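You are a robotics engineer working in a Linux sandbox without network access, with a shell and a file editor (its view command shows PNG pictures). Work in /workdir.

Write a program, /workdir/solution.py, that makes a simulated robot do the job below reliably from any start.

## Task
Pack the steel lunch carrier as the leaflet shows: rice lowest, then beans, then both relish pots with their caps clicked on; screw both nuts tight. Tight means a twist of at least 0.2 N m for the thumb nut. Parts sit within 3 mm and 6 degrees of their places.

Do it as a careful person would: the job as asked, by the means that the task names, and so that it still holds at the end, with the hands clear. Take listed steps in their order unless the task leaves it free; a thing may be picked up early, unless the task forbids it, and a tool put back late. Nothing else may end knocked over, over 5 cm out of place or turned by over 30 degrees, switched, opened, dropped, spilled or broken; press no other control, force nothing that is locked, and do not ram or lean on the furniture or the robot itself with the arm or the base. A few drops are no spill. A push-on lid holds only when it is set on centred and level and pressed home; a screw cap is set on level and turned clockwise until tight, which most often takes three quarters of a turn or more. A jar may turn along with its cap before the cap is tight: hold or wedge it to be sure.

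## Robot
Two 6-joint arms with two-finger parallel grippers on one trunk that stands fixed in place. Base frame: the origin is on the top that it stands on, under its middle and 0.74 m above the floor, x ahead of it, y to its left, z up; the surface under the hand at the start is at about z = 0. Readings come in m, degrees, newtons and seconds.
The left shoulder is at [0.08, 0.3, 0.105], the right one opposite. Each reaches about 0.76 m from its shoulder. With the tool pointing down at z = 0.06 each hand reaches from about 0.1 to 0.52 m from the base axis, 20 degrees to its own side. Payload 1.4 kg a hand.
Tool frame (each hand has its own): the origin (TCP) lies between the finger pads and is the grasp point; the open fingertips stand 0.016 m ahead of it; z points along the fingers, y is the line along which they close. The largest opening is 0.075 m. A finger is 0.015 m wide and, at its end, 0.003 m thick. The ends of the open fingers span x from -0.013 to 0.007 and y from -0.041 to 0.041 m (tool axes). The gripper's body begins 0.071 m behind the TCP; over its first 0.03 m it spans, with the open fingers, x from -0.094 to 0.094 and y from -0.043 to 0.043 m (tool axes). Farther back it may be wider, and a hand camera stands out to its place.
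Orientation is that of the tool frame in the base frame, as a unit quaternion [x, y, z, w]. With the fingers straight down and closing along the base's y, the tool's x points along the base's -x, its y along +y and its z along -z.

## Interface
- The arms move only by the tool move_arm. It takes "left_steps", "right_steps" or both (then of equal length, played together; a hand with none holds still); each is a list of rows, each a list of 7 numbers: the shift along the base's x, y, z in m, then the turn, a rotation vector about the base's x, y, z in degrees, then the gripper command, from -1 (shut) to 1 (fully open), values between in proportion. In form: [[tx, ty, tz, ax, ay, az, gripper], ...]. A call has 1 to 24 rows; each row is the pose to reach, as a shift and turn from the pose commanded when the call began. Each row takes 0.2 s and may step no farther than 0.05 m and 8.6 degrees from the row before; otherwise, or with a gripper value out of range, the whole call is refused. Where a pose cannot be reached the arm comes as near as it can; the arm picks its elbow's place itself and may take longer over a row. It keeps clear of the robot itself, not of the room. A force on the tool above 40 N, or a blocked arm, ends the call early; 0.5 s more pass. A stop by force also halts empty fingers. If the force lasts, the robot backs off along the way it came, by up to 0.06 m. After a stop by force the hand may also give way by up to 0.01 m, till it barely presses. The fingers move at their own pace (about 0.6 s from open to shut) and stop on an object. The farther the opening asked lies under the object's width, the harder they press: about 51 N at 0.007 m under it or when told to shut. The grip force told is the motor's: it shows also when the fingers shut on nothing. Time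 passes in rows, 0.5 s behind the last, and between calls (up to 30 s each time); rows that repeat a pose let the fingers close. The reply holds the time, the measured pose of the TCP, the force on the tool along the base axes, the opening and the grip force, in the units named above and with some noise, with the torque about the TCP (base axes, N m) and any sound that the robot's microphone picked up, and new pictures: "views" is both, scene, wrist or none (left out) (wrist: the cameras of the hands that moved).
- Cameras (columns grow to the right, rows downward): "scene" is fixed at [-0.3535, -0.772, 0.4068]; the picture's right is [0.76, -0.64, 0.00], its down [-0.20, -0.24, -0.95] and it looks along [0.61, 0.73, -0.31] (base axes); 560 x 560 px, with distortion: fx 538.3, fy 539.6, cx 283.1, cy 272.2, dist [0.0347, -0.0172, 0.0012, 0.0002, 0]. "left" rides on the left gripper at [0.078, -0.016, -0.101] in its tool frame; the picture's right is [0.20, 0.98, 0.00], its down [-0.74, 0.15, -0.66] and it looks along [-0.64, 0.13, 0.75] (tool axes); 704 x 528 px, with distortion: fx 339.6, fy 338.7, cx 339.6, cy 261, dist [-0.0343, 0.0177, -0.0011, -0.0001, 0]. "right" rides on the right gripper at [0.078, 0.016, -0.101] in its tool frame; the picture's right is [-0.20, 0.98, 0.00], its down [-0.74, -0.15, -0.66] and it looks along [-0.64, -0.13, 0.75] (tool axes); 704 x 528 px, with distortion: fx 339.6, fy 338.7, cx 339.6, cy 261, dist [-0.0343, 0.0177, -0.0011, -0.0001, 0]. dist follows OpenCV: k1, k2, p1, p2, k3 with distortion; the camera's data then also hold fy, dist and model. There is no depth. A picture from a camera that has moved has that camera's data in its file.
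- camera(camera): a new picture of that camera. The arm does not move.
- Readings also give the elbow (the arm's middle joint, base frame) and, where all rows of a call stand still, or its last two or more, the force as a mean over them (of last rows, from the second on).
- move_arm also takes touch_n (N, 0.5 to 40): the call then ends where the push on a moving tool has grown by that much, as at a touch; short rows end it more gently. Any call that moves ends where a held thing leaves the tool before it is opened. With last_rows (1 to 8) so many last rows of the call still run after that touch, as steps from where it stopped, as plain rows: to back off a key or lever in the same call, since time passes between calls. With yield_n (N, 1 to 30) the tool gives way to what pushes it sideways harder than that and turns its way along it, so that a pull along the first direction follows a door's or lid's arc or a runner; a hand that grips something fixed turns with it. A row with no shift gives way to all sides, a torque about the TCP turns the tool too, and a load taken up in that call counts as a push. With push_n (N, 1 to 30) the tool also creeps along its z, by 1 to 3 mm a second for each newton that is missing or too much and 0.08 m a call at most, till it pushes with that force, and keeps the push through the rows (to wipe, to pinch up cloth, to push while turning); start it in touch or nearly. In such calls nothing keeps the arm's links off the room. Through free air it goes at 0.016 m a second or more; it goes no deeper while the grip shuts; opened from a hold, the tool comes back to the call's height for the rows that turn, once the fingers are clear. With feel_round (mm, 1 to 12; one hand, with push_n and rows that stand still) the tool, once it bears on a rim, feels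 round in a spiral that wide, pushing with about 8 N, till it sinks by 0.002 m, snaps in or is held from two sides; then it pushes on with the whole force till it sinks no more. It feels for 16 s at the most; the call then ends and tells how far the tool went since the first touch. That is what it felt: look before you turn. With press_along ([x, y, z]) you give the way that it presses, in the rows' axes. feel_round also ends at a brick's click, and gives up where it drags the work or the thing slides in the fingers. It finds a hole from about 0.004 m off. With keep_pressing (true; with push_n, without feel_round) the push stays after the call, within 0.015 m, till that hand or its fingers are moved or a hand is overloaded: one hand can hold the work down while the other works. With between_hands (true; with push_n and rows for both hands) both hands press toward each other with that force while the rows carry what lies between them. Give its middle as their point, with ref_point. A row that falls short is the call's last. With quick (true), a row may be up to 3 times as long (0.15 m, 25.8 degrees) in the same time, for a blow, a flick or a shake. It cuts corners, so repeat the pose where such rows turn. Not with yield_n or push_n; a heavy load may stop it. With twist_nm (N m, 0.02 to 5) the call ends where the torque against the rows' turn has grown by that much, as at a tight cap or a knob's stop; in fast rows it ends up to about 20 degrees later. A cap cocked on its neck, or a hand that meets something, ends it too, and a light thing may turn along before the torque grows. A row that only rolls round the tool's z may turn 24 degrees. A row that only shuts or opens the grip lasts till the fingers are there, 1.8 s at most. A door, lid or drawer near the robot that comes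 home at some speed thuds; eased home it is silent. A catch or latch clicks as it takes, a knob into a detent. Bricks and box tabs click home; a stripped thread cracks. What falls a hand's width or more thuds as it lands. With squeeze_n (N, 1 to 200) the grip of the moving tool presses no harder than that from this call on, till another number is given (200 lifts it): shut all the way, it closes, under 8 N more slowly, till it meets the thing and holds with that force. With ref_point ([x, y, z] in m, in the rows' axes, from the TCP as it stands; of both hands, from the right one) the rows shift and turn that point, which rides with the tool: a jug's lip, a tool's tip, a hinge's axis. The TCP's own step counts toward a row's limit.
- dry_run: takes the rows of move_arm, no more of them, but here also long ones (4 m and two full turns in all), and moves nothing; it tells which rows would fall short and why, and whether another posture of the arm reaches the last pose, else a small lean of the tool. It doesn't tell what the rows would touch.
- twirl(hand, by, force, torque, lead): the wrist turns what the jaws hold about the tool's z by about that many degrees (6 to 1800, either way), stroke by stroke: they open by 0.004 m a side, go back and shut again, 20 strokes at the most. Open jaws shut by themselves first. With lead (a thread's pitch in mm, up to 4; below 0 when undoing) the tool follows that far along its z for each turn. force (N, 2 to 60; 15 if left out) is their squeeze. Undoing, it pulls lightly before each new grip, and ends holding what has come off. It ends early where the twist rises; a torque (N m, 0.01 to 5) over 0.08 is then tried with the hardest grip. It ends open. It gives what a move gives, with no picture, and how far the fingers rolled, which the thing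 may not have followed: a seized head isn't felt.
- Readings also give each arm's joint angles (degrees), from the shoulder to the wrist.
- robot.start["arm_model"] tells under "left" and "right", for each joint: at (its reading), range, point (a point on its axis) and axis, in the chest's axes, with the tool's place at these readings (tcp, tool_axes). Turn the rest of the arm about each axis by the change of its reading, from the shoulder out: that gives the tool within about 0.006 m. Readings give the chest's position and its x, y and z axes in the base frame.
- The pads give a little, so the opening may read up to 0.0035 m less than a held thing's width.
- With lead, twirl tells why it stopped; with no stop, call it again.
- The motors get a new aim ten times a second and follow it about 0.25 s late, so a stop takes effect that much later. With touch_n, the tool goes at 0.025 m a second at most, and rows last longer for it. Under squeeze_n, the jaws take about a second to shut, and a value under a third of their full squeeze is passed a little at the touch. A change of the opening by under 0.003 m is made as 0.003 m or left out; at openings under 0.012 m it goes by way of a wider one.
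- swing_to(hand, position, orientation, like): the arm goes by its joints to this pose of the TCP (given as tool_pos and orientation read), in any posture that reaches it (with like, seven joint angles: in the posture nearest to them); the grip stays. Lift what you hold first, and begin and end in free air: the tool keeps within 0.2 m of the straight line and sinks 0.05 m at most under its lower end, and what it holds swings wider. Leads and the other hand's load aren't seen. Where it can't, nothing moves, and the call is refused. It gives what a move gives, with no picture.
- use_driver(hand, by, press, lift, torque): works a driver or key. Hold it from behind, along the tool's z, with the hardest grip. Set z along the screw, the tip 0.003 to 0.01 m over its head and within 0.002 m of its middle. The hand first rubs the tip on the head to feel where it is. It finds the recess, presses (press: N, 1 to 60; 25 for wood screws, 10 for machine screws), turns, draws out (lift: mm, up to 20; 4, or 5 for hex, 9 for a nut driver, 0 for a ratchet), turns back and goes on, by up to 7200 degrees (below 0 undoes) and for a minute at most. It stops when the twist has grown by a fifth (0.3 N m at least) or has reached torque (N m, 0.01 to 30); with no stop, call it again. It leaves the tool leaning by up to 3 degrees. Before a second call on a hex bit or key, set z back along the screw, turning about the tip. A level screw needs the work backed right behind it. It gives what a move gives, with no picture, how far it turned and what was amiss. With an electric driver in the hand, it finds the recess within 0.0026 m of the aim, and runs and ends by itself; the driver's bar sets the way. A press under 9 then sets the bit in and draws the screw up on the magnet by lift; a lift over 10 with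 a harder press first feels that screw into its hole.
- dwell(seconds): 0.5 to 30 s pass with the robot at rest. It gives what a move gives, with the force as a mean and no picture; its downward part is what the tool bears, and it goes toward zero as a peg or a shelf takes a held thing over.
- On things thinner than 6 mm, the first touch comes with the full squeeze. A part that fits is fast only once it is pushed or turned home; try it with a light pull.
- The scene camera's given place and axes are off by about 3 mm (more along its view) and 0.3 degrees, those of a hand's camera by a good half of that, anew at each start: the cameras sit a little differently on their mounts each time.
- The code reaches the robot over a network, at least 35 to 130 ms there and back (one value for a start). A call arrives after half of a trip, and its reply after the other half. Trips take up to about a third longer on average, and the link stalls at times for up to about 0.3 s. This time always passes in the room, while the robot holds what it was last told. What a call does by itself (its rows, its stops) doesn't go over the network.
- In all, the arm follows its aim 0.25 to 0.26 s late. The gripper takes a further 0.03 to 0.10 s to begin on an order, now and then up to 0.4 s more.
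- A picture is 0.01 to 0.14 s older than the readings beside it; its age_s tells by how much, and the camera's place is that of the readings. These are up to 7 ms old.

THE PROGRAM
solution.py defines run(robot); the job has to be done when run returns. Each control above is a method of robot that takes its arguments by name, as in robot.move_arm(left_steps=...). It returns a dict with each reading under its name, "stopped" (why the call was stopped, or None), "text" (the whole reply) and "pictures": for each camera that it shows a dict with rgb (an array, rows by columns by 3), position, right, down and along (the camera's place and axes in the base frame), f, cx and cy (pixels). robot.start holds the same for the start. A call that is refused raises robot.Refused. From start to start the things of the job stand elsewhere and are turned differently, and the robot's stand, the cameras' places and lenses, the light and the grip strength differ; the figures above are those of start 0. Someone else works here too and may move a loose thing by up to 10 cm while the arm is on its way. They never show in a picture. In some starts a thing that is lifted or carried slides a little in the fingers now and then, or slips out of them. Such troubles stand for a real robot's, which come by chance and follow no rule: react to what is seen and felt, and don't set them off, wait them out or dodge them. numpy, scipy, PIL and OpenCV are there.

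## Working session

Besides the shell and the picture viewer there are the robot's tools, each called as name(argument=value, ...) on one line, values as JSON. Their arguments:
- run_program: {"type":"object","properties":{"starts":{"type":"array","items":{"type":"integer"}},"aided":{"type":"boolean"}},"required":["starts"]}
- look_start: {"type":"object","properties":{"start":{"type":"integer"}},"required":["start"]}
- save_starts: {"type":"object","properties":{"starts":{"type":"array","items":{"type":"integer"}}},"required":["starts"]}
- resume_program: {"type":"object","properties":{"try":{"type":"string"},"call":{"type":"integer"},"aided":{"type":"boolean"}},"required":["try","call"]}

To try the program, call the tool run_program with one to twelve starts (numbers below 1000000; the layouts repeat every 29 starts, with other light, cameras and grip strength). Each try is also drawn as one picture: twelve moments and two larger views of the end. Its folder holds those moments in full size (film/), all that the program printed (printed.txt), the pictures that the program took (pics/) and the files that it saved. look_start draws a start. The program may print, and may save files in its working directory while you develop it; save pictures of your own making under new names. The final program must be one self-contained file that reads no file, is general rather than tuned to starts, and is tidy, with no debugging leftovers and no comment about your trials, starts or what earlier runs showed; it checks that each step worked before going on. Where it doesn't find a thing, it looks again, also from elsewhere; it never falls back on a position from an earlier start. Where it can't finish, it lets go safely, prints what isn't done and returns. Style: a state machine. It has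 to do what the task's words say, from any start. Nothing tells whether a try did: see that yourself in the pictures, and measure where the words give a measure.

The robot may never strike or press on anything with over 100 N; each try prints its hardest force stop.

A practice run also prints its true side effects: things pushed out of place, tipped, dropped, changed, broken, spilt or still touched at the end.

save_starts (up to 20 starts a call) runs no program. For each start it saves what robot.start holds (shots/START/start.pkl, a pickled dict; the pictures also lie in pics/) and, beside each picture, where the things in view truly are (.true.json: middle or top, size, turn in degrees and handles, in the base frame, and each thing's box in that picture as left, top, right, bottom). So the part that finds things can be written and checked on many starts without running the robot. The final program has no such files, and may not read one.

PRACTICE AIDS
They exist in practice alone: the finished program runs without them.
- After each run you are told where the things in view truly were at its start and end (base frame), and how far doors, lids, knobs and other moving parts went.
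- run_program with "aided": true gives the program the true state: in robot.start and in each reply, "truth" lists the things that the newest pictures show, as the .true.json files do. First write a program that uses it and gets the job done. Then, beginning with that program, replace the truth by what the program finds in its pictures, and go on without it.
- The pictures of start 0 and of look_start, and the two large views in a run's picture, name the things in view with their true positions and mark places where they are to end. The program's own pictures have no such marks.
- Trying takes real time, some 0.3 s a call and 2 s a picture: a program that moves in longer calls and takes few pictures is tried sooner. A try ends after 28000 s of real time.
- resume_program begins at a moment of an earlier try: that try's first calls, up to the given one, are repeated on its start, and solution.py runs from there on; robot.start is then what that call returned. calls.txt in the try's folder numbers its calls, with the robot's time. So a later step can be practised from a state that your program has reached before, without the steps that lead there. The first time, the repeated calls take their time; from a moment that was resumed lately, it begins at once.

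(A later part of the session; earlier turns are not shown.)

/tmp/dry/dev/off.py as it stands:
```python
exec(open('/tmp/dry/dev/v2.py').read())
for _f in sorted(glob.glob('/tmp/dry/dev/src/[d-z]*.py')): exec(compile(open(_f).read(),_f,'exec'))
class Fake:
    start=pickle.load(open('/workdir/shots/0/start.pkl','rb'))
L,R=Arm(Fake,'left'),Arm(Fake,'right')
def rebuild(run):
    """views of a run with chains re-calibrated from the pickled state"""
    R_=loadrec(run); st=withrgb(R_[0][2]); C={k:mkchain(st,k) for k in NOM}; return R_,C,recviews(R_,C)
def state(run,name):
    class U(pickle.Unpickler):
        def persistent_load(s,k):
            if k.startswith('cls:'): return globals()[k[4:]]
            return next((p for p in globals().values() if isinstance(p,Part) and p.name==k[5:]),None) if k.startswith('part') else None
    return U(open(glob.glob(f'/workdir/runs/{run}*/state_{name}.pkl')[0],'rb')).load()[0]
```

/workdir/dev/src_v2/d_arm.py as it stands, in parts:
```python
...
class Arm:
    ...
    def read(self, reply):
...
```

```bash
cd /workdir/dev && cat dry.py drym.py off.py ed.py lg.sh sum.sh lastpics.sh mont.py; ls /workdir/runs | tail -30
```

```text
# kinematics-only run of the state machine on saved layouts
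exec(open('/workdir/dev/off.py').read())
LOG=[]
def say(*a): LOG.append(a); VERB and print(*a)
VERB=os.environ.get('V'); drawn=checkpoint=lambda *a:None; force=chance=truth=lambda *a:''
NAMES={'rice tin':RICE,'bean tin':BEANS,'relish tin':RELISH,'dished tin lid':LID,'relish pot':POT,'relish pot cap':CAP,'thumb nut':NUT,'carrying bar':BAR,'red lunch spoon':SPOON,'blue lunch fork':FORK}
class FR:
    n=0
    class Refused(Exception): pass
def play(s,path,touching=False,**o):
    for q in path:
        if s.room(q)<-3: say('BODY',s.room(q)); s.reply={'stopped':None}; return False
        s.q=s.aim=q
    s.robot.n+=1; s.robot.rows+=len(path); s.twist=.5 if o.get('twist_nm',0)>.3 else 0; s.heard+='snap'; return True
def grip(s,opening,**o): s.opening=opening; s.width=opening or (np.mean(s.widths) if s.load else 0)
Arm.play=play; Arm.grip=grip; Arm.allows=lambda s,T,k:s.room(s.solve(T))>k-3
by_its_ears=lambda v,T:T; find_mount=lambda v:None; View=lambda *a:None; fit_alone=lambda *a:1
class P(Packer):
    def close_look(s,arm): arm.load and setattr(arm.load,'pose',arm.pose@arm.hold)
    def see_loose(s,*a): pass
    def see_carrier(s,arm,b): s.close_look(arm)
    def see_packed(s): s.step.thing.pose=s.seat; return True
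    def find_carrier(s,arm): pass
def layout(n):
    T=[]
    for f in sorted(glob.glob(f'/workdir/shots/{n}/**/*.true.json',recursive=True)):
        d=json.load(open(f))
        for t in (d if isinstance(d,list) else d.get('things',d.get('truth'))):
            if not any(u['name']==t['name'] and norm(vec(*u['centre'])-t['centre'])<.005 for u in T): T.append(t)
    return T
def world(n,st,rng):
    r=FR(); r.start=st; r.rows=0; W=P(r); dx=-rng.uniform(-3,14)*X
    for a in (W.left,W.right): a.chain.calibration[3:6]=rng.uniform(-1,1,3)*vec(7,2.5,3)*DEG
    T=layout(n)
    for t in T:
        c=vec(*t['centre'])*1000+dx
        if t['name'] in NAMES: W.things.append(Thing(NAMES[t['name']],upright((*c[:2],8),t['yaw'])))
        if 'frame' in t['name']: W.frame=Thing(FRAME,upright((*c[:2],0),t['yaw'])@pose((0,-14.1,0)))
    # complete the tray from its pattern
    bar=next(t for t in W.things if t.part is BAR)
    for part,xs in ((POT,((-45,-130),(23,-130))),(CAP,((-45,-62),(23,-62))),(NUT,((130,-130),(130,-62)))):
        for x,y in xs:
            B=upright(bar.at,wrap(yaw_of(bar.pose)+90,180)-90)@pose((x,y,0))
            if not any(t.part is part and norm(t.at-B[:3,3])<15 for t in W.things): W.things.append(Thing(part,B))
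    for a in (W.left,W.right): W.floors[a]=cv2.convexHull(np.array([t.at[:2] for t in W.things if t.at[1]*a.chain.foot[1]>0],np.float32))
    assert len(W.things)==15,(n,[t.part.name for t in W.things])
    W.things.append(W.frame); W.packed.append(W.frame); W.rest(W.left); W.go(W.right,W.right.leaned(hand_pose(*W.FRAME_VIEWS['right'][1]))); return W
if 'LIB' not in globals():
    import io,contextlib
    S=dict(shots()); seed=int(os.environ.get('SEED',0))
    for n in map(int,sys.argv[1:]):
        if n not in S: continue
        LOG.clear(); t0=time.time(); W=world(n,S[n],np.random.default_rng(n+100*seed)); out=io.StringIO(); W.steps=W.steps[:int(os.environ.get("STEPS",99))]
        with contextlib.redirect_stdout(sys.stdout if VERB else out): W.run(W.next_step)
        g=[(round(float(a[2]),1),a[1]) for a in LOG if a[0]=='  grasp' and a[2]<4]; c=[round(float(a[1]),1) for a in LOG if a[0]=='  carry' and a[1]<3 and a[1]!=0]
        from collections import Counter
        print(n,W.frame.at[:2].round(),round(yaw_of(W.frame.pose)),'%ds'%(time.time()-t0),'narrow',[int(a[1][0]) for a in LOG if a[0]=='  narrow'],'aside',sum(a[0]=='  spot' for a in LOG),'arc',[a[1][0]-a[1][1] for a in LOG if a[0]=='  run down'],g,c,{k[:70]:v for k,v in Counter(out.getvalue().split('\n')).items() if k and 'is packed' not in k},flush=True)
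LIB=1
exec(open('/workdir/dev/dry.py').read())
import io,contextlib
from collections import Counter
S=dict(shots()); K=int(os.environ.get('K',3))
RAD={LID:52.2,POT:19,CAP:19,NUT:13}
def foot(t):
    if t.part in TINS: return [(t.at[:2],50.5)]+[(place(t.pose,(s*64,0,0))[:2],8) for s in SIDES]
    if t.part is BAR: return [(place(t.pose,(x,0,0))[:2],11) for x in range(-66,67,11)]
    if t.part in CUTLERY: return [(t.at[:2],25)]
    return [(t.at[:2],RAD[t.part])]
def cp(W):
    memo={id(p):p for p in globals().values() if isinstance(p,Part)}; memo[id(W.robot)]=W.robot
    return copy.deepcopy(W,memo)
for n in map(int,sys.argv[1:]):
    rng=np.random.default_rng(n); W=world(n,S[n],rng); steps=W.steps
    bar=next(t for t in W.things if t.part is BAR); tray=upright(bar.at,wrap(yaw_of(bar.pose)+90,180)-90)@pose((45,-45,0))
    for k,step in enumerate(steps[:13]):
        W.steps=steps[:k+1]
        for _ in range(K if step.side=='right' else max(K//2,1)):
            V=cp(W); c=[t for t in V.things if t.part is step.part and t not in V.packed]; t=c[rng.integers(len(c))]; T0=t.pose
            for _ in range(300):
                t.pose=shifted(T0,rotation(Z*rng.uniform(0,6.3))@X*rng.uniform(25,100))
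                if step.side=='left': on=all(abs(p[0]-275)<155-r*.6 and abs(p[1]-314)<192-r*.6 for p,r in foot(t))
                else: on=all((np.abs(place(inverse(tray),(*p,0))[:2])<vec(125,120)-r).all() for p,r in foot(t))
                if on and all(norm(p-q)>r+s+4 for o in V.things if o is not t and o not in V.packed for p,r in foot(t) for q,s in foot(o)): break
            else: continue
            if len(c)>1 and (k in (6,8,12) or rng.random()<.5): pass
            V.steps[k].thing=t; at=t.at.round(); out=io.StringIO(); LOG.clear()
            V.troubles=0
            with contextlib.redirect_stdout(out): V.run(V.next_step)
            msg={a[:60]:v for a,v in Counter(out.getvalue().split('\n')).items() if a and 'is packed' not in a}
            g=[round(float(a[2]),1) for a in LOG if a[0]=='  grasp']
            if len(msg)>1 and os.environ.get("DBG"): pickle.dump(0,open("/tmp/x","wb")); print(*LOG[:14],sep="\n"); exec(os.environ["DBG"]); sys.exit()
            if msg or min(g)<2.5: print(n,step.name,at[:2],g,'aside',sum(a[0]=='  spot' for a in LOG),msg,flush=True)
            else: print('ok',step.part.name,sum(a[0]=='  spot' for a in LOG),flush=True)
        with contextlib.redirect_stdout(io.StringIO()): W.run(W.next_step)
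exec(open('/workdir/dev/v2.py').read())
for _f in sorted(glob.glob('/workdir/dev/src/[d-z]*.py')): exec(compile(open(_f).read(),_f,'exec'))
class Fake:
    start=pickle.load(open('/workdir/shots/0/start.pkl','rb'))
L,R=Arm(Fake,'left'),Arm(Fake,'right')
def rebuild(run):
    """views of a run with chains re-calibrated from the pickled state"""
    R_=loadrec(run); st=withrgb(R_[0][2]); C={k:mkchain(st,k) for k in NOM}; return R_,C,recviews(R_,C)
def state(run,name):
    class U(pickle.Unpickler):
        def persistent_load(s,k):
            if k.startswith('cls:'): return globals()[k[4:]]
            return next((p for p in globals().values() if isinstance(p,Part) and p.name==k[5:]),None) if k.startswith('part') else None
    return U(open(glob.glob(f'/workdir/runs/{run}*/state_{name}.pkl')[0],'rb')).load()[0]
def sub(f,a,b,n=1):
    import glob
    f=glob.glob('/workdir/dev/src/'+f+'*')[0]
    s=open(f).read(); assert s.count(a)==n,(f,a,s.count(a)); open(f,'w').write(s.replace(a,b))
#!/bin/bash
# lg.sh run-glob from-regex [lines] [cols]
awk -v p="$2" '$0~p{f=1} f' /workdir/runs/$1/log.txt | grep -vE "^ *(twist|stroke) " | sed 's/  */ /g; s/\[ /[/g; s/np.float64//g; s/array//g; s/-0\. /0 /g; s/ n=[0-9]* on=.*//' | cut -c1-${4:-170} | head -${3:-60}
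#!/bin/bash
# sum.sh run-prefix : a line for each try
cd /workdir/runs
for d in $1*; do echo "$d $(grep -c TROUBLE $d/log.txt) troubles; rebase $(grep -c rebase $d/log.txt); $(grep END $d/log.txt | cut -c1-60) $(grep TROUBLE $d/log.txt | sed 's/TROUBLE //' | cut -c1-70 | head -14 | tr '\n' ';')"; done
#!/bin/bash
# lastpics.sh run side first count : numerically sorted pictures
ls /workdir/runs/$1*/pics/*_$2.png | awk -F/ '{split($NF,a,"_"); print a[1]+0, $0}' | sort -n | awk '{print $2}' | tail -n +$3 | head -$4
import sys,cv2,numpy as np,os
# mont.py out cols scale [rot] files...
out,cols,sc=sys.argv[1],int(sys.argv[2]),float(sys.argv[3]); fs=sys.argv[4:]
rot=fs[0]=='rot'; fs=fs[rot:]
ims=[]
for f in fs:
    im=cv2.imread(f)
    if rot: im=im[::-1,::-1].copy()
    im=cv2.resize(im,None,fx=sc,fy=sc,interpolation=cv2.INTER_CUBIC if sc>1 else cv2.INTER_AREA)
    cv2.putText(im,os.path.basename(f)[:-4],(4,16),0,.55,(0,255,255),1,cv2.LINE_AA); ims.append(im)
H=max(i.shape[0] for i in ims);W=max(i.shape[1] for i in ims)
ims=[cv2.copyMakeBorder(i,0,H-i.shape[0],0,W-i.shape[1],0) for i in ims]
while len(ims)%cols: ims.append(np.zeros_like(ims[0]))
cv2.imwrite(out,np.vstack([np.hstack(ims[i:i+cols]) for i in range(0,len(ims),cols)]))
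045_start108
045_start109
045_start110
045_start111
045_start112
045_start113
046_start104
046_start112
047_start104
048_start104
049_start114
049_start115
049_start116
049_start117
049_start118
049_start119
049_start120
049_start121
049_start122
049_start123
049_start124
049_start125
050_start115
051_start120
052_start115
053_start120
054_start115
055_start121
056_start116
057_start117
```

```bash
cd /workdir/runs; for s in 114 122; do d=$(ls -d 049*start$s); echo $d; grep -n -E 'TROUBLE|found|== state|^>' $d/log.txt | head -40; ls $d/pics | head -80 | tr '\n' ' '; done; nproc
```

```text
049_start114
1:> survey_all 0
2:> next_step 32
3:== state s0 at call 32
6:> start_over 32
7:> choose 33
11:> pick 34
18:> carry 42
25:> line_up 45
32:> lower 58
42:> release 67
43:> inspect 70
49:> next_step 72
50:== state s1 at call 72
53:> start_over 72
54:> choose 72
57:> pick 72
62:> carry 84
65:TROUBLE the lid is not in the fingers 85
66:> seek 85
67:> look_round 87
68:  found lid 1 0 [401.64 383.06   0.01] 15.58 0.56
69:> start_over 92
70:> choose 92
73:> pick 92
75:TROUBLE the lid is not where it was 95
76:> seek 95
77:> look_round 95
78:  found lid 1 0 [402.22 382.32  -0.  ] 32.66 0.55
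79:> start_over 100
80:> choose 100
83:> pick 100
85:TROUBLE the lid is not where it was 103
86:> seek 103
87:> look_round 103
88:  found lid 1 0 [402.09 382.26   0.  ] 32.3 0.57
89:> start_over 108
90:> choose 108
93:> pick 108
95:TROUBLE the lid is not where it was 111
96:> seek 111
000_left.json 000_left.png 000_right.json 000_right.png 000_scene.json 000_scene.png 003_left.json 003_left.png 007_left.json 007_left.png 011_left.json 011_left.png 015_left.json 015_left.png 019_left.json 019_left.png 026_right.json 026_right.png 030_right.json 030_right.png 034_right.json 034_right.png 038_right.json 038_right.png 042_right.json 042_right.png 048_left.json 048_left.png 054_left.json 054_left.png 058_left.json 058_left.png 061_left.json 061_left.png 089_left.json 089_left.png 095_left.json 095_left.png 104_left.json 104_left.png 110_left.json 110_left.png 113_left.json 113_left.png 117_left.json 117_left.png 119_left.json 119_left.png 122_left.json 122_left.png 126_left.json 126_left.png 128_left.json 128_left.png 131_left.json 131_left.png 135_left.json 135_left.png 137_left.json 137_left.png 140_left.json 140_left.png 143_left.json 143_left.png 147_left.json 147_left.png 150_left.json 150_left.png 153_left.json 153_left.png 157_left.json 157_left.png 160_left.json 160_left.png 164_left.json 164_left.png 167_left.json 167_left.png 170_left.json 170_left.png 049_start122
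1:> survey_all 0
3:> next_step 32
4:== state s0 at call 32
7:> start_over 32
9:> choose 33
13:> pick 34
20:> carry 44
26:> line_up 47
32:> lower 54
42:> release 63
43:> inspect 66
49:> next_step 68
50:== state s1 at call 68
53:> start_over 68
54:> choose 68
57:> pick 68
62:> carry 78
65:TROUBLE the lid is not in the fingers 79
66:> seek 79
67:> look_round 81
68:TROUBLE the lid was not found 116
69:> give_up 116
70:> finish 116
72:> report 117
000_left.json 000_left.png 000_right.json 000_right.png 000_scene.json 000_scene.png 003_left.json 003_left.png 007_left.json 007_left.png 011_left.json 011_left.png 015_left.json 015_left.png 019_left.json 019_left.png 026_right.json 026_right.png 030_right.json 030_right.png 034_right.json 034_right.png 038_right.json 038_right.png 042_right.json 042_right.png 048_left.json 048_left.png 057_left.json 057_left.png 061_left.json 061_left.png 064_left.json 064_left.png 086_left.json 086_left.png 091_left.json 091_left.png 098_left.json 098_left.png 104_left.json 104_left.png 107_left.json 107_left.png 110_left.json 110_left.png 114_left.json 114_left.png 117_left.json 117_left.png 121_left.json 121_left.png 124_left.json 124_left.png 128_left.json 128_left.png 131_left.json 131_left.png 135_left.json 135_left.png 138_left.json 138_left.png 142_left.json 142_left.png 2
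```

```bash
cd /workdir/dev && cat v2.py; cat t6.py; cat bar3.py
```

```text
# offline: load the sources, plus drawing helpers
import pickle,os,sys,glob,json,time
for _f in ('a_geometry','b_shapes','c_vision'): exec(compile(open(f'/workdir/dev/src/{_f}.py').read(),_f,'exec'))
np.set_printoptions(precision=2,suppress=True,linewidth=220)
NOM={'left':pose((77.7,-16.1,-101.1),rotation(vec(-34.35,-27.95,74.71)*DEG)),'right':pose((77.6,16.1,-101.0),rotation(vec(-29.51,-36.23,96.83)*DEG))}
def mkview(d,side,chain,hide=True):
    q=chain.solve(read_pose(d,side),np.array(d[side+'_joint angles'])[chain.real]*DEG,False)
    v=View(d['pictures'][side],chain,q,d[side+'_width']*1000); v.rgb=d['pictures'][side]['rgb']; v.d=d
    return v.hide_hand() if hide else v
def draw(v,things,sc=2,crop=None,reach=3,mask=False,gamma=.7):
    im=(255*np.clip(v.image[:,:,::-1]*.8,0,1)**gamma).astype(np.uint8)
    if mask: im[v.clear==0]=im[v.clear==0]*[1,.7,.7]
    im=cv2.resize(im,None,fx=sc,fy=sc,interpolation=cv2.INTER_CUBIC); U=[]
    for t in things:
        P,off,n,w=v.measure(t.outline,t.pose,reach); uv=v.project(P); U.append(uv)
        for u,o,ww in zip(uv,off,w):
            cv2.circle(im,tuple(((u+.5)*sc*16-8).astype(int)),18,(0,255,0) if ww>.5 and abs(o)<.7 else (0,255,255) if ww>.3 and abs(o)<1.5 else (255,0,255),-1,cv2.LINE_AA,4)
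    if crop and len(np.vstack(U)):
        c=(np.median(np.vstack(U),0)*sc).astype(int); im=cv2.getRectSubPix(im,(crop,crop),(float(c[0]),float(c[1])))
    return im[::-1,::-1].copy()
def sheet(ims,cols,out='/tmp/m.png',labels=None):
    H=max(i.shape[0] for i in ims);W=max(i.shape[1] for i in ims)
    ims=[cv2.copyMakeBorder(i,0,H-i.shape[0],0,W-i.shape[1],0) for i in ims]
    for i,l in zip(ims,labels if labels is not None else []): cv2.putText(i,str(l),(4,16),0,.55,(0,255,255),1,cv2.LINE_AA)
    while len(ims)%cols: ims.append(np.zeros_like(ims[0]))
    cv2.imwrite(out,np.vstack([np.hstack(ims[i:i+cols]) for i in range(0,len(ims),cols)]))
def shots():
    for s in sorted(map(int,os.listdir('/workdir/shots'))):
        f=f'/workdir/shots/{s}/start.pkl'
        if os.path.exists(f): yield s,pickle.load(open(f,'rb'))
def fit_params(G,keys,items,reach=2.5,damp=1.,free=None):
    """items: list of (view,thing,builder(G,view)->outline). One Gauss-Newton step on shape parameters, things' twists marginalised."""
    K=len(keys); th=list(dict.fromkeys(t for _,t,_ in items)); N=K+6*len(th)
    H=np.diag(np.concatenate([np.full(K,damp)]+[t.spread**-2. for t in th])); g=np.zeros(N); R=[]
    for v,t,b in items:
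        t.outline=b(G,v); off,w,J=edge_terms(v,t,reach)
        if not len(off): continue
        _,uv,n,seen=v.trace(t.outline,t.pose)
        Jk=np.stack([((v.trace(b({**G,k:G[k]+.01},v),t.pose)[1]-uv)*n).sum(1)[seen]/.01 for k in keys],1)
        Jf=np.c_[Jk,J[:,:6]]; ix=np.r_[np.arange(K),K+6*th.index(t)+np.arange(6)]; w=w/(1+(off/(reach/3))**2)**2
        H[np.ix_(ix,ix)]+=(Jf.T*w)@Jf; g[ix]+=(Jf.T*w)@off; R.append(off[w>0])
    x=np.linalg.solve(H,g)
    for i,k in enumerate(keys): G[k]+=x[i]
    for i,t in enumerate(th): t.pose=nudged(t.pose,x[K+6*i:K+6*i+6])
    for v,t,b in items: t.outline=b(G,v)
    return np.median(abs(np.concatenate(R)))
def showG(G,keys=None): print({k:round(float(G[k]),2) for k in (keys or G)})
def mkchain(st,side):
    c=Chain(st,side); m0=c.mount; find_mount(mkview(st,side,c,False)); return c
def joint(G,keys,items,chains,reaches,expected,damp=.3):
    views=list(dict.fromkeys(v for v,_,_ in items)); things=list(dict.fromkeys(t for _,t,_ in items))
    owners=views+things+list(chains)+['G']; spreads=[VIEW_SLACK]*len(views)+[t.spread for t in things]+[c.SPREAD for c in chains]+[np.full(len(keys),1/damp)]
    ends=np.cumsum([len(s) for s in spreads]); slots={o:np.arange(e-len(s),e) for o,s,e in zip(owners,spreads,ends)}; st=np.concatenate(spreads)**-2.
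    for reach in reaches:
        strain=np.concatenate([v.slack for v in views]+[between(expected.setdefault(t,t.pose),t.pose) for t in things]+[c.calibration for c in chains]+[np.zeros(len(keys))])
        var={}
        for b in set(b for _,_,b in items):
            o=b(G); var[b]=(o,[(i,p) for i,p in ((i,b({**G,k:G[k]+.01})) for i,k in enumerate(keys)) if p.shape==o.shape and abs(p-o).max()>0])
        terms=[]
        for v,t,b in items:
            t.outline=var[b][0]; off,w,J=edge_terms(v,t,reach)
            if not len(off): continue
            P_,uv,n,seen=v.trace(t.outline,t.pose); seen&=v.unblocked(P_); Jk=np.zeros((len(off),len(keys)))
            for i,p in var[b][1]: Jk[:,i]=((v.trace(p,t.pose)[1]-uv)*n).sum(1)[seen]/.01
            ix=np.r_[slots[t],slots[v]]
            if v.chain in chains: J=np.c_[J,J[:,6:]@v.chain.camera_jacobian(v.q)]; ix=np.r_[ix,slots[v.chain]]
            terms.append((off,w,np.c_[J,Jk],np.r_[ix,slots['G']]))
        x=np.zeros(len(strain))
        for sc in reach*vec(1,.5,.25,.2):
            H,g=np.diag(st),-st*strain
            for off,w,J,ix in terms:
                W=J.T*w/(1+((off-J@x[ix])/sc)**2)**2; H[np.ix_(ix,ix)]+=W@J; g[ix]+=W@off
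            x=np.linalg.solve(H,g)
        for c in chains: c.calibration=c.calibration+x[slots[c]]
        for t in things: t.pose=nudged(t.pose,x[slots[t]])
        for v in views: v.slack=v.slack+x[slots[v]]; v.update()
        for i,k in enumerate(keys): G[k]+=x[slots['G']][i]
    for v,t,b in items: t.outline=b(G)
    return np.median(abs(np.concatenate([o[w>0] for o,w,_,_ in terms])))
D6=vec(1,1,1,1/DEG,1/DEG,1/DEG)
def loadrec(run):
    d=sorted(glob.glob(f"/workdir/runs/{run}*"))[0]; out=[]; f=open(d+'/rec.pkl','rb')
    try:
        while True: out.append(pickle.load(f))
    except EOFError: pass
    files=sorted(glob.glob(d+'/pics/*.png'),key=lambda p:int(os.path.basename(p).split('_')[0])); by={}
    for p in files: by.setdefault(os.path.basename(p)[:-4].split('_')[1],[]).append(p)
    for n,kw,r in out:
        for k,p in r['pictures'].items():
            if by.get(k): p['file']=by[k].pop(0)
    return out
def withrgb(r):
    r=dict(r); r['pictures']={k:dict(p,rgb=cv2.imread(p['file'])[:,:,::-1]) for k,p in r['pictures'].items() if 'file' in p}; return r
def recviews(R,chains):
    out=[]; last=None; Q={k:c.at for k,c in chains.items()}; PLAY=vec(.12,0,0,0,0,0)*DEG
    for i,(n,kw,r) in enumerate(R):
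        if 'left_tool_pos' in r:
            last=r
            for k,c in chains.items():
                m=c.solve(read_pose(r,k),np.array(r[k+'_joint angles'])[c.real]*DEG,False); Q[k]=np.clip(Q[k],m-PLAY,m+PLAY)
        for side in r['pictures']:
            if side in chains:
                d=withrgb(r); v=View(d['pictures'][side],chains[side],Q[side],last[side+'_width']*1000).hide_hand(); v.rgb=d['pictures'][side]['rgb']; v.side=side; v.n=i; v.d=last; out.append(v)
    return out
exec(open('/workdir/dev/off.py').read())
import re
for d in sorted(glob.glob('/workdir/runs/0[34]*_*')):
    if not os.path.exists(d+'/log.txt') or '/043' in d: continue
    T=open(d+'/log.txt').read(); R_=None
    for m in re.finditer(r'TROUBLE the (.*) is not in the fingers (\d+)',T):
        R_=R_ or loadrec(os.path.basename(d)); n=int(m.group(2)); st=re.findall(r'> (\w+) (\d+)',T[:m.start()])[-1]
        off=int(re.search(r'> \w+ (\d+)',T).group(1)); n-=off
        if n>=len(R_): continue
        k,kw,r=R_[n]; s='left' if 'left_steps' in kw else 'right'
        sh=re.findall(r'shut ([\d.]+)',T[:m.start()])
        p=next(x[2] for x in R_[n-1::-1] if s+'_tool_pos' in x[2])
        print(os.path.basename(d),m.group(1),st[0],'+%d'%(n+off-int(st[1])),(vec(*p[s+'_tool_pos'])*1000).round(),'->',(vec(*r[s+'_tool_pos'])*1000).round(),'rows',len(kw[s+'_steps']),(r['stopped'] or '')[11:17],'w',p[s+'_width'],r[s+'_width'],r.get('heard',''))
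exec(open('/workdir/dev/off.py').read())
import re
for d in sorted(glob.glob('/workdir/runs/039*')+glob.glob('/workdir/runs/041*')):
    run=os.path.basename(d); log=open(d+'/log.txt').read()
    if '===== carrying bar' not in log: continue
    R_=loadrec(run)
    sec=log.split(f'===== carrying bar')[1].split('=====')[0]
    for m in list(re.finditer(r'  set \[(.*)\]\n> lower (\d+)\n((?:  .*\n)*)(.*)',sec))[:2]:
        n=int(m[2]); tr=next(R_[i][2]['truth'] for i in range(n,0,-1) if R_[i][2].get('truth'))
        f=[t for _,_,r in R_[:n] for t in r.get('truth',[]) if 'frame' in t['name']][-1]; F=upright(vec(*f['centre'][:2],0)*1000,f['yaw'])@pose((0,-14.1,0))
        t=next(t for t in tr if 'bar' in t['name'])
        print(run[-7:],place(inverse(F),vec(*t['centre'])*1000).round(1),wrap(t['yaw']-f['yaw'],180),t['tilt'],'JAM' if 'TROUB' in m[4] else 'ok ',re.findall(r'down (\S+) \[(.*?)\]',m[3])[-1],re.search(r'pitch (\S+)',sec)[1])
```

```bash
cd /workdir/dev && python3 mont.py /tmp/m.png 3 0.6 rot /workdir/runs/049_start114/pics/{110,113,117}_left.png /workdir/runs/049_start122/pics/{104,107,110}_left.png
```

```text
(no output)
```

View /tmp/m.png

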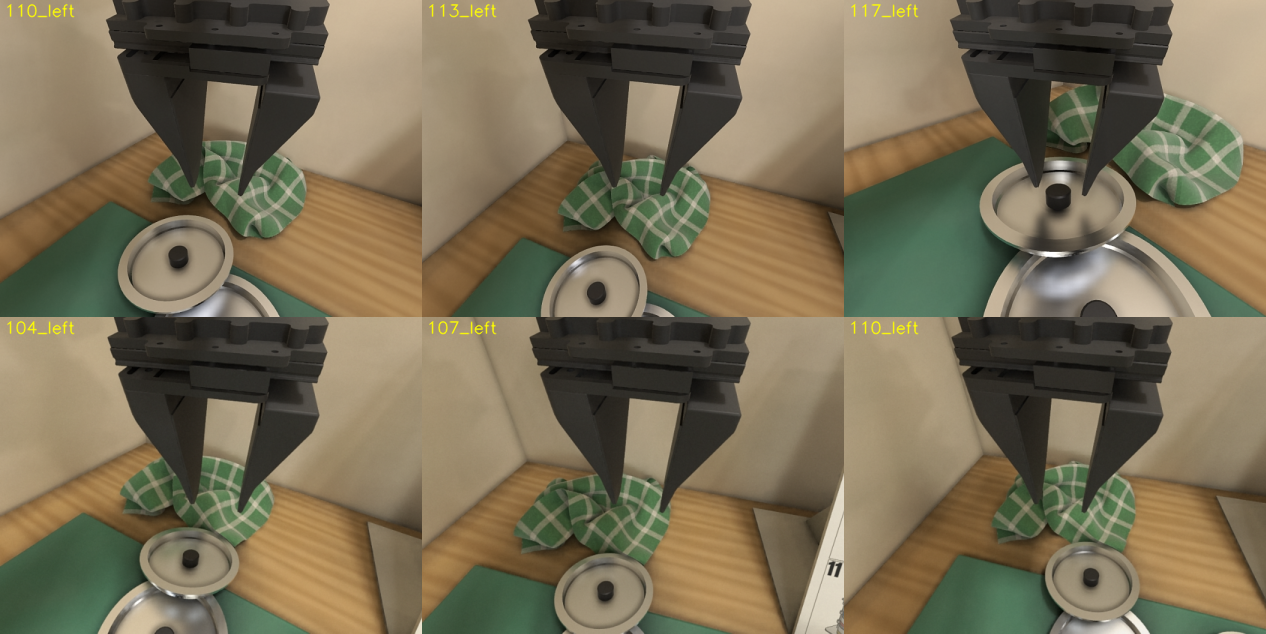

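```bash
cd /workdir/dev && cat slips.py | head -30; timeout 300 python3 slips.py 2>&1 | tail -40
```

```text
exec(open('/workdir/dev/off.py').read())
import re
for d in sorted(glob.glob('/workdir/runs/0[2-9]*')):
    if not os.path.exists(d+'/log.txt'): continue
    log=open(d+'/log.txt').read()
    ms=re.findall(r'TROUBLE the (.*) is not in the fingers (\d+)',log)
    if not ms or '> survey_all 0' not in log: continue
    try: R_=loadrec(os.path.basename(d))
    except Exception as e: print(d,e); continue
    for name,n in ms:
        n=int(n); k,kw,r=R_[n]; side='left' if 'left_steps' in kw else 'right'
        st=re.findall(r'> (\w+) \d+',log[:log.index(f'is not in the fingers {n}')])[-1]
        key={'carrying bar':'bar','thumb nut':'nut'}.get(name,name)
        def tr(i0,i1):
            for i in range(i0,i1,1 if i1>i0 else -1):
                if R_[i][2].get('truth') and R_[i][2]['pictures']: return [(np.round(t['centre'],3).tolist(),t['tilt']) for t in R_[i][2]['truth'] if key in t['name'] and ('tin' not in key or 'lid' not in t['name'])]
        a,b=tr(n,0) or [],tr(n+1,len(R_)) or []
        print(os.path.basename(d),name,st,n,'tcp',r[side+'_tool_pos'],'heard',r.get('heard'),'->',[x for x in b if x not in a],'END' in log and log[log.index('END'):][:20].strip())
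034_start7 rice tin lower 54 tcp [0.1782, -0.108, 0.1691] heard None -> [([0.247, -0.081, 0.029], 0)] END ['rice tin', 'li
035_start7 carrying bar pick 331 tcp [0.3395, -0.2752, 0.0822] heard None -> [([0.338, -0.266, 0.032], 0)] END []
037_start2 lid pick 338 tcp [0.358, 0.1829, 0.0601] heard None -> [([0.362, 0.184, 0.015], 0)] END []
039_start22 lid pick 131 tcp [0.3621, 0.3138, 0.0598] heard None -> [([0.364, 0.312, 0.015], 0)] END ['left thumb nut
041_start38 rice tin lower 60 tcp [0.2018, -0.1025, 0.0842] heard None -> [([0.245, -0.083, 0.029], 0)] END ['rice tin', 'li
041_start49 carrying bar carry 346 tcp [0.3027, -0.1913, 0.1931] heard thud -> [([0.302, -0.204, 0.032], 0)] END []
044_start62 lid carry 337 tcp [0.3887, 0.3827, 0.0861] heard None -> [([0.38, 0.417, 0.015], 0)] END []
044_start62 carrying bar pick 381 tcp [0.2903, -0.2732, 0.084] heard None -> [([0.291, -0.266, 0.032], 0)] END []
044_start73 lid pick 146 tcp [0.3612, 0.3151, 0.0598] heard None -> [([0.362, 0.315, 0.015], 0)] END []
044_start75 lid pick 73 tcp [0.362, 0.4427, 0.0568] heard None -> [([0.363, 0.442, 0.015], 0)] END []
046_start112 rice tin carry 43 tcp [0.2349, 0.2264, 0.1426] heard None -> [([0.218, 0.283, 0.031], 0)] END []
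046_start112 carrying bar carry 365 tcp [0.3026, -0.2516, 0.1166] heard None -> [([0.294, -0.271, 0.032], 0)] END []
049_start114 lid carry 85 tcp [0.4148, 0.3488, 0.1076] heard None -> [([0.403, 0.377, 0.023], 11)] END ['lid of the ric
049_start120 lid carry 305 tcp [0.4125, 0.3087, 0.1047] heard None -> [([0.409, 0.333, 0.015], 0)] END []
049_start120 carrying bar carry 343 tcp [0.2953, -0.2137, 0.1355] heard None -> [([0.296, -0.237, 0.032], 0)] END []
049_start121 thumb nut run_nut_down 427 tcp [0.2479, -0.0137, 0.1866] heard None -> [([0.308, -0.031, 0.014], 0)] END ['left thumb nut
049_start122 lid carry 79 tcp [0.4207, 0.3032, 0.1153] heard None -> [([0.434, 0.333, 0.021], 18)] END ['lid of the ric
```

```bash
cd /workdir/runs; grep -h -B1 'ears' 049*/log.txt 044*/log.txt | grep -A1 loose | grep ears | cut -c1-150 | head -8; cd ../dev; cat ear1.py; diff src_v2/e_survey.py src/e_survey.py | head -80
```

```text
   ears [1.08, 0.16, 0.15, 0.25, 0.18, 0.22, 0.21, 0.22, 0.19]
   ears [1.06, 0.14, 0.15, 0.22, 0.17, 0.12, 0.2, 0.18, 0.18]
   ears [0.99, 0.06, 0.1, 0.08, 0.06, 0.07, 0.12, 0.09, 0.06]
   ears [0.74, 0.06, 0.05, 0.11, 0.1, 0.15, 0.15, 0.06, 0.06]
   ears [1.04, 0.12, 0.12, 0.27, 0.2, 0.19, 0.31, 0.22, 0.2]
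   ears [0.95, 0.07, 0.08, 0.11, 0.06, 0.1, 0.1, 0.09, 0.03]
   ears [0.76, 0.06, 0.05, 0.12, 0.06, 0.16, 0.13, 0.08, 0.04]
   ears [1.09, 0.14, 0.14, 0.23, 0.2, 0.1, 0.23, 0.14, 0.14]
exec(open('/workdir/dev/off.py').read())
import re
say=lambda *a,**k:None; drawn=say; chance=say
ims=[];lab=[]
for run in sys.argv[1:]:
    R_=loadrec(run); log=open(sorted(glob.glob(f'/workdir/runs/{run}*'))[0]+'/log.txt').read()
    for part,st,lev in ((RICE,'s0',0),(BEANS,'s2',1),(RELISH,'s4',2)):
        try: W=state(run,st)
        except Exception: continue
        arm=W.left
        for t in W.things: t.outline=t.part.outline
        if '===== '+part.name not in log: continue
        sec=log.split('===== '+part.name)[1].split('=====')[0]
        m=re.findall(r'> inspect (\d+)',sec)
        if not m: continue
        n=int(m[0])+2
        keep=[(k,kw,r if i==n else dict(r,pictures={})) for i,(k,kw,r) in enumerate(R_)]
        v=recviews(keep,{'left':arm.chain})[0]
        tin=next(t for t in W.things if t.part is part); tin.pose=W.frame.pose@pose((0,0,6+48*lev))
        v.blockers=W.things; v.spread=leeway(3,3,1,.5); c=W.carrier(leeway(.7,.05,.03,.2)); adjust([(v,c)],Hands.NEARING); W.move_carrier(c.pose)
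        tin.expect(W.frame.pose@pose((0,0,6+48*lev)),leeway(1.5,1,1,.3)); q=fit_alone(v,tin,Hands.NEARING[1:])
        out=[]
        for yaw in (-16,-13,-10,-7,0,7,10,13,16):
            e=Thing(Part('e',EARS),tin.pose@upright((0,0,0),yaw),leeway(.5,.3,.2,2)); fit_alone(v,e,(6,4,3,2,2)); h,cn=tally([v],e); out.append('%d/%d'%(h,cn))
        print(run,part.name[:4],round(q,2),*out,re.search(r"TRUE.*",sec)[0][-14:],flush=True)
        ims.append(draw(v,[tin],1)); lab.append(run+part.name)
sheet(ims[:6],3,labels=lab)
9,10c9,10
< def spot(views, part, around, reach, most=1, turn=16):
<     """Standing things of this part within reach and turn of the pose around, the best supported first."""
---
> def guesses(views, part, around, reach, most, turn):
>     """Poses within reach and turn of the pose around at which this part may stand."""
13,16c13,19
<         guesses = [guess for T, _ in rims for guess in search(views, join(RIM[::4], EARS), T, 2, 2, np.arange(-87, 90, 3))]
<     else:
<         yaws = np.arange(-turn, turn + 1, 4) if part.period else (0,)
<         guesses = search(views, thinned(part.outline, 60), around, reach, 3, yaws, most=most + 2)
---
>         return [T for rim, _ in rims for T, _ in search(views, join(RIM[::4], EARS), rim, 2, 2, np.arange(-87, 90, 3))]
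>     yaws = np.arange(-turn, turn + 1, 4) if part.period else (0,)
>     return [T for T, _ in search(views, thinned(part.outline, 60), around, reach, 3, yaws, most=most + 2)]
> 
> 
> def spot(views, part, around, reach, most=1, turn=16):
>     """Standing things of this part within reach and turn of the pose around, the best supported first."""
18c21
<     for T, _ in guesses:
---
>     for T in guesses(views, part, around, reach, most, turn):
25a29,47
> def spot_fallen(view, part, around, reach):
>     """Things of this part that may have come to rest level, askew or (the bar) on its side, each with its support."""
>     starts = guesses([view], part, around, reach, 3, 88)
>     if part is BAR:
>         toppled = replace(part, outline=moved(part.outline, ON_ITS_SIDE))
>         starts += [T @ ON_ITS_SIDE for T in guesses([view], toppled, around, reach, 3, 180)]
>     leans = [np.r_[Z * 4, rotation(Z * way * DEG) @ X * 12 * DEG] for way in range(0, 360, 60)]
>     tries = [(np.zeros(6), STANDING, 0.05)] + [(lean, FALLEN, 0) for lean in (np.zeros(6), *leans)]
>     found, blockers = [], view.blockers
>     for T, (lean, spread, bonus) in itertools.product(starts, tries):
>         thing = Thing(part, nudged(T, lean), spread)
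>         view.blockers = [*blockers, thing]
>         quality = fit_alone(view, thing, (12, 9, 6, 4, 3, 2, 2))
>         if -3 < place(thing.pose, part.beads[:, :3])[:, 2].min() < 25:
>             found.append((quality + bonus, thing))
>     view.blockers = blockers
>     return found
> 
> 
53c75
<     """A tin's pose, turned where its ears clearly show elsewhere."""
---
>     """A tin's pose, turned where its ears clearly show elsewhere, and how well they show."""
55,60c77,82
<     for turn in (0, -16, -13, -10, -7, 7, 10, 13, 16):
<         ears = Thing(Part("ears", EARS), T @ upright((0, 0, 0), turn), leeway(0.5, 0.3, 0.2, 2))
<         quality = fit_alone(view, ears, (6, 4, 3, 2, 2))
<         options.append((quality, ears.pose) if turn else (quality + 0.15, T))
<     say('   ears', [round(float(q), 2) for q, _ in options])  #D
<     return max(options, key=lambda option: option[0])[1]
---
>     for turn in range(-84, 90, 6):
>         ears = Thing(Part("ears", EARS), T @ upright((0, 0, 0), turn), leeway(0.5, 0.3, 0.2, 3))
>         options.append((fit_alone(view, ears, (8, 6, 4, 3, 2, 2)), ears.pose if turn else T, turn))
>     say('   ears', [(round(float(q), 2), t) for q, _, t in options if q > 0.25 or not t])  #D
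>     quality, T, _ = max(options, key=lambda option: option[0] + 0.15 * (option[2] == 0))
>     return T, quality
```

```bash
cd /workdir/runs; python3 - <<'E'
import glob,re,numpy as np
A=[];B=[]
for f in glob.glob('04[1-9]*/log.txt'):
    L=open(f).read().split('\n')
    for i,l in enumerate(L):
        if l.startswith('   ears ['):
            q=eval(l[8:]); 
            if not q or isinstance(q[0],tuple): continue
            q[0]-=.15
            (A if 'loose' in L[i-1] else B).append((round(max(q),2),round(sorted(q)[-2],2),f[:12]))
print(len(A),sorted(A)[:14]); print(len(B),sorted(B)[:14]); print(sorted(a[1] for a in A)[-8:],sorted(a[1] for a in B)[-8:])
E
```

```text
117 [(0.2, 0.18, '049_start125'), (0.54, 0.15, '044_start77/'), (0.56, 0.17, '044_start73/'), (0.57, 0.13, '041_start32/'), (0.57, 0.13, '049_start124'), (0.57, 0.15, '049_start125'), (0.57, 0.17, '049_start119'), (0.58, 0.14, '046_start112'), (0.58, 0.16, '044_start75/'), (0.59, 0.13, '044_start76/'), (0.59, 0.14, '044_start62/'), (0.59, 0.14, '049_start121'), (0.59, 0.15, '044_start72/'), (0.59, 0.15, '049_start115')]
115 [(0.0, 0.0, '043_start38/'), (0.04, 0.04, '041_start38/'), (0.22, 0.21, '049_start125'), (0.32, 0.24, '043_start38/'), (0.44, 0.22, '043_start38/'), (0.45, 0.19, '049_start124'), (0.46, 0.19, '049_start125'), (0.46, 0.3, '044_start64/'), (0.48, 0.31, '041_start53/'), (0.5, 0.2, '046_start104'), (0.5, 0.23, '049_start123'), (0.51, 0.13, '041_start30/'), (0.51, 0.2, '041_start56/'), (0.51, 0.21, '044_start62/')]
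[0.26, 0.26, 0.26, 0.27, 0.27, 0.27, 0.29, 0.31] [0.35, 0.35, 0.35, 0.36, 0.4, 0.71, 0.87, 0.97]
```

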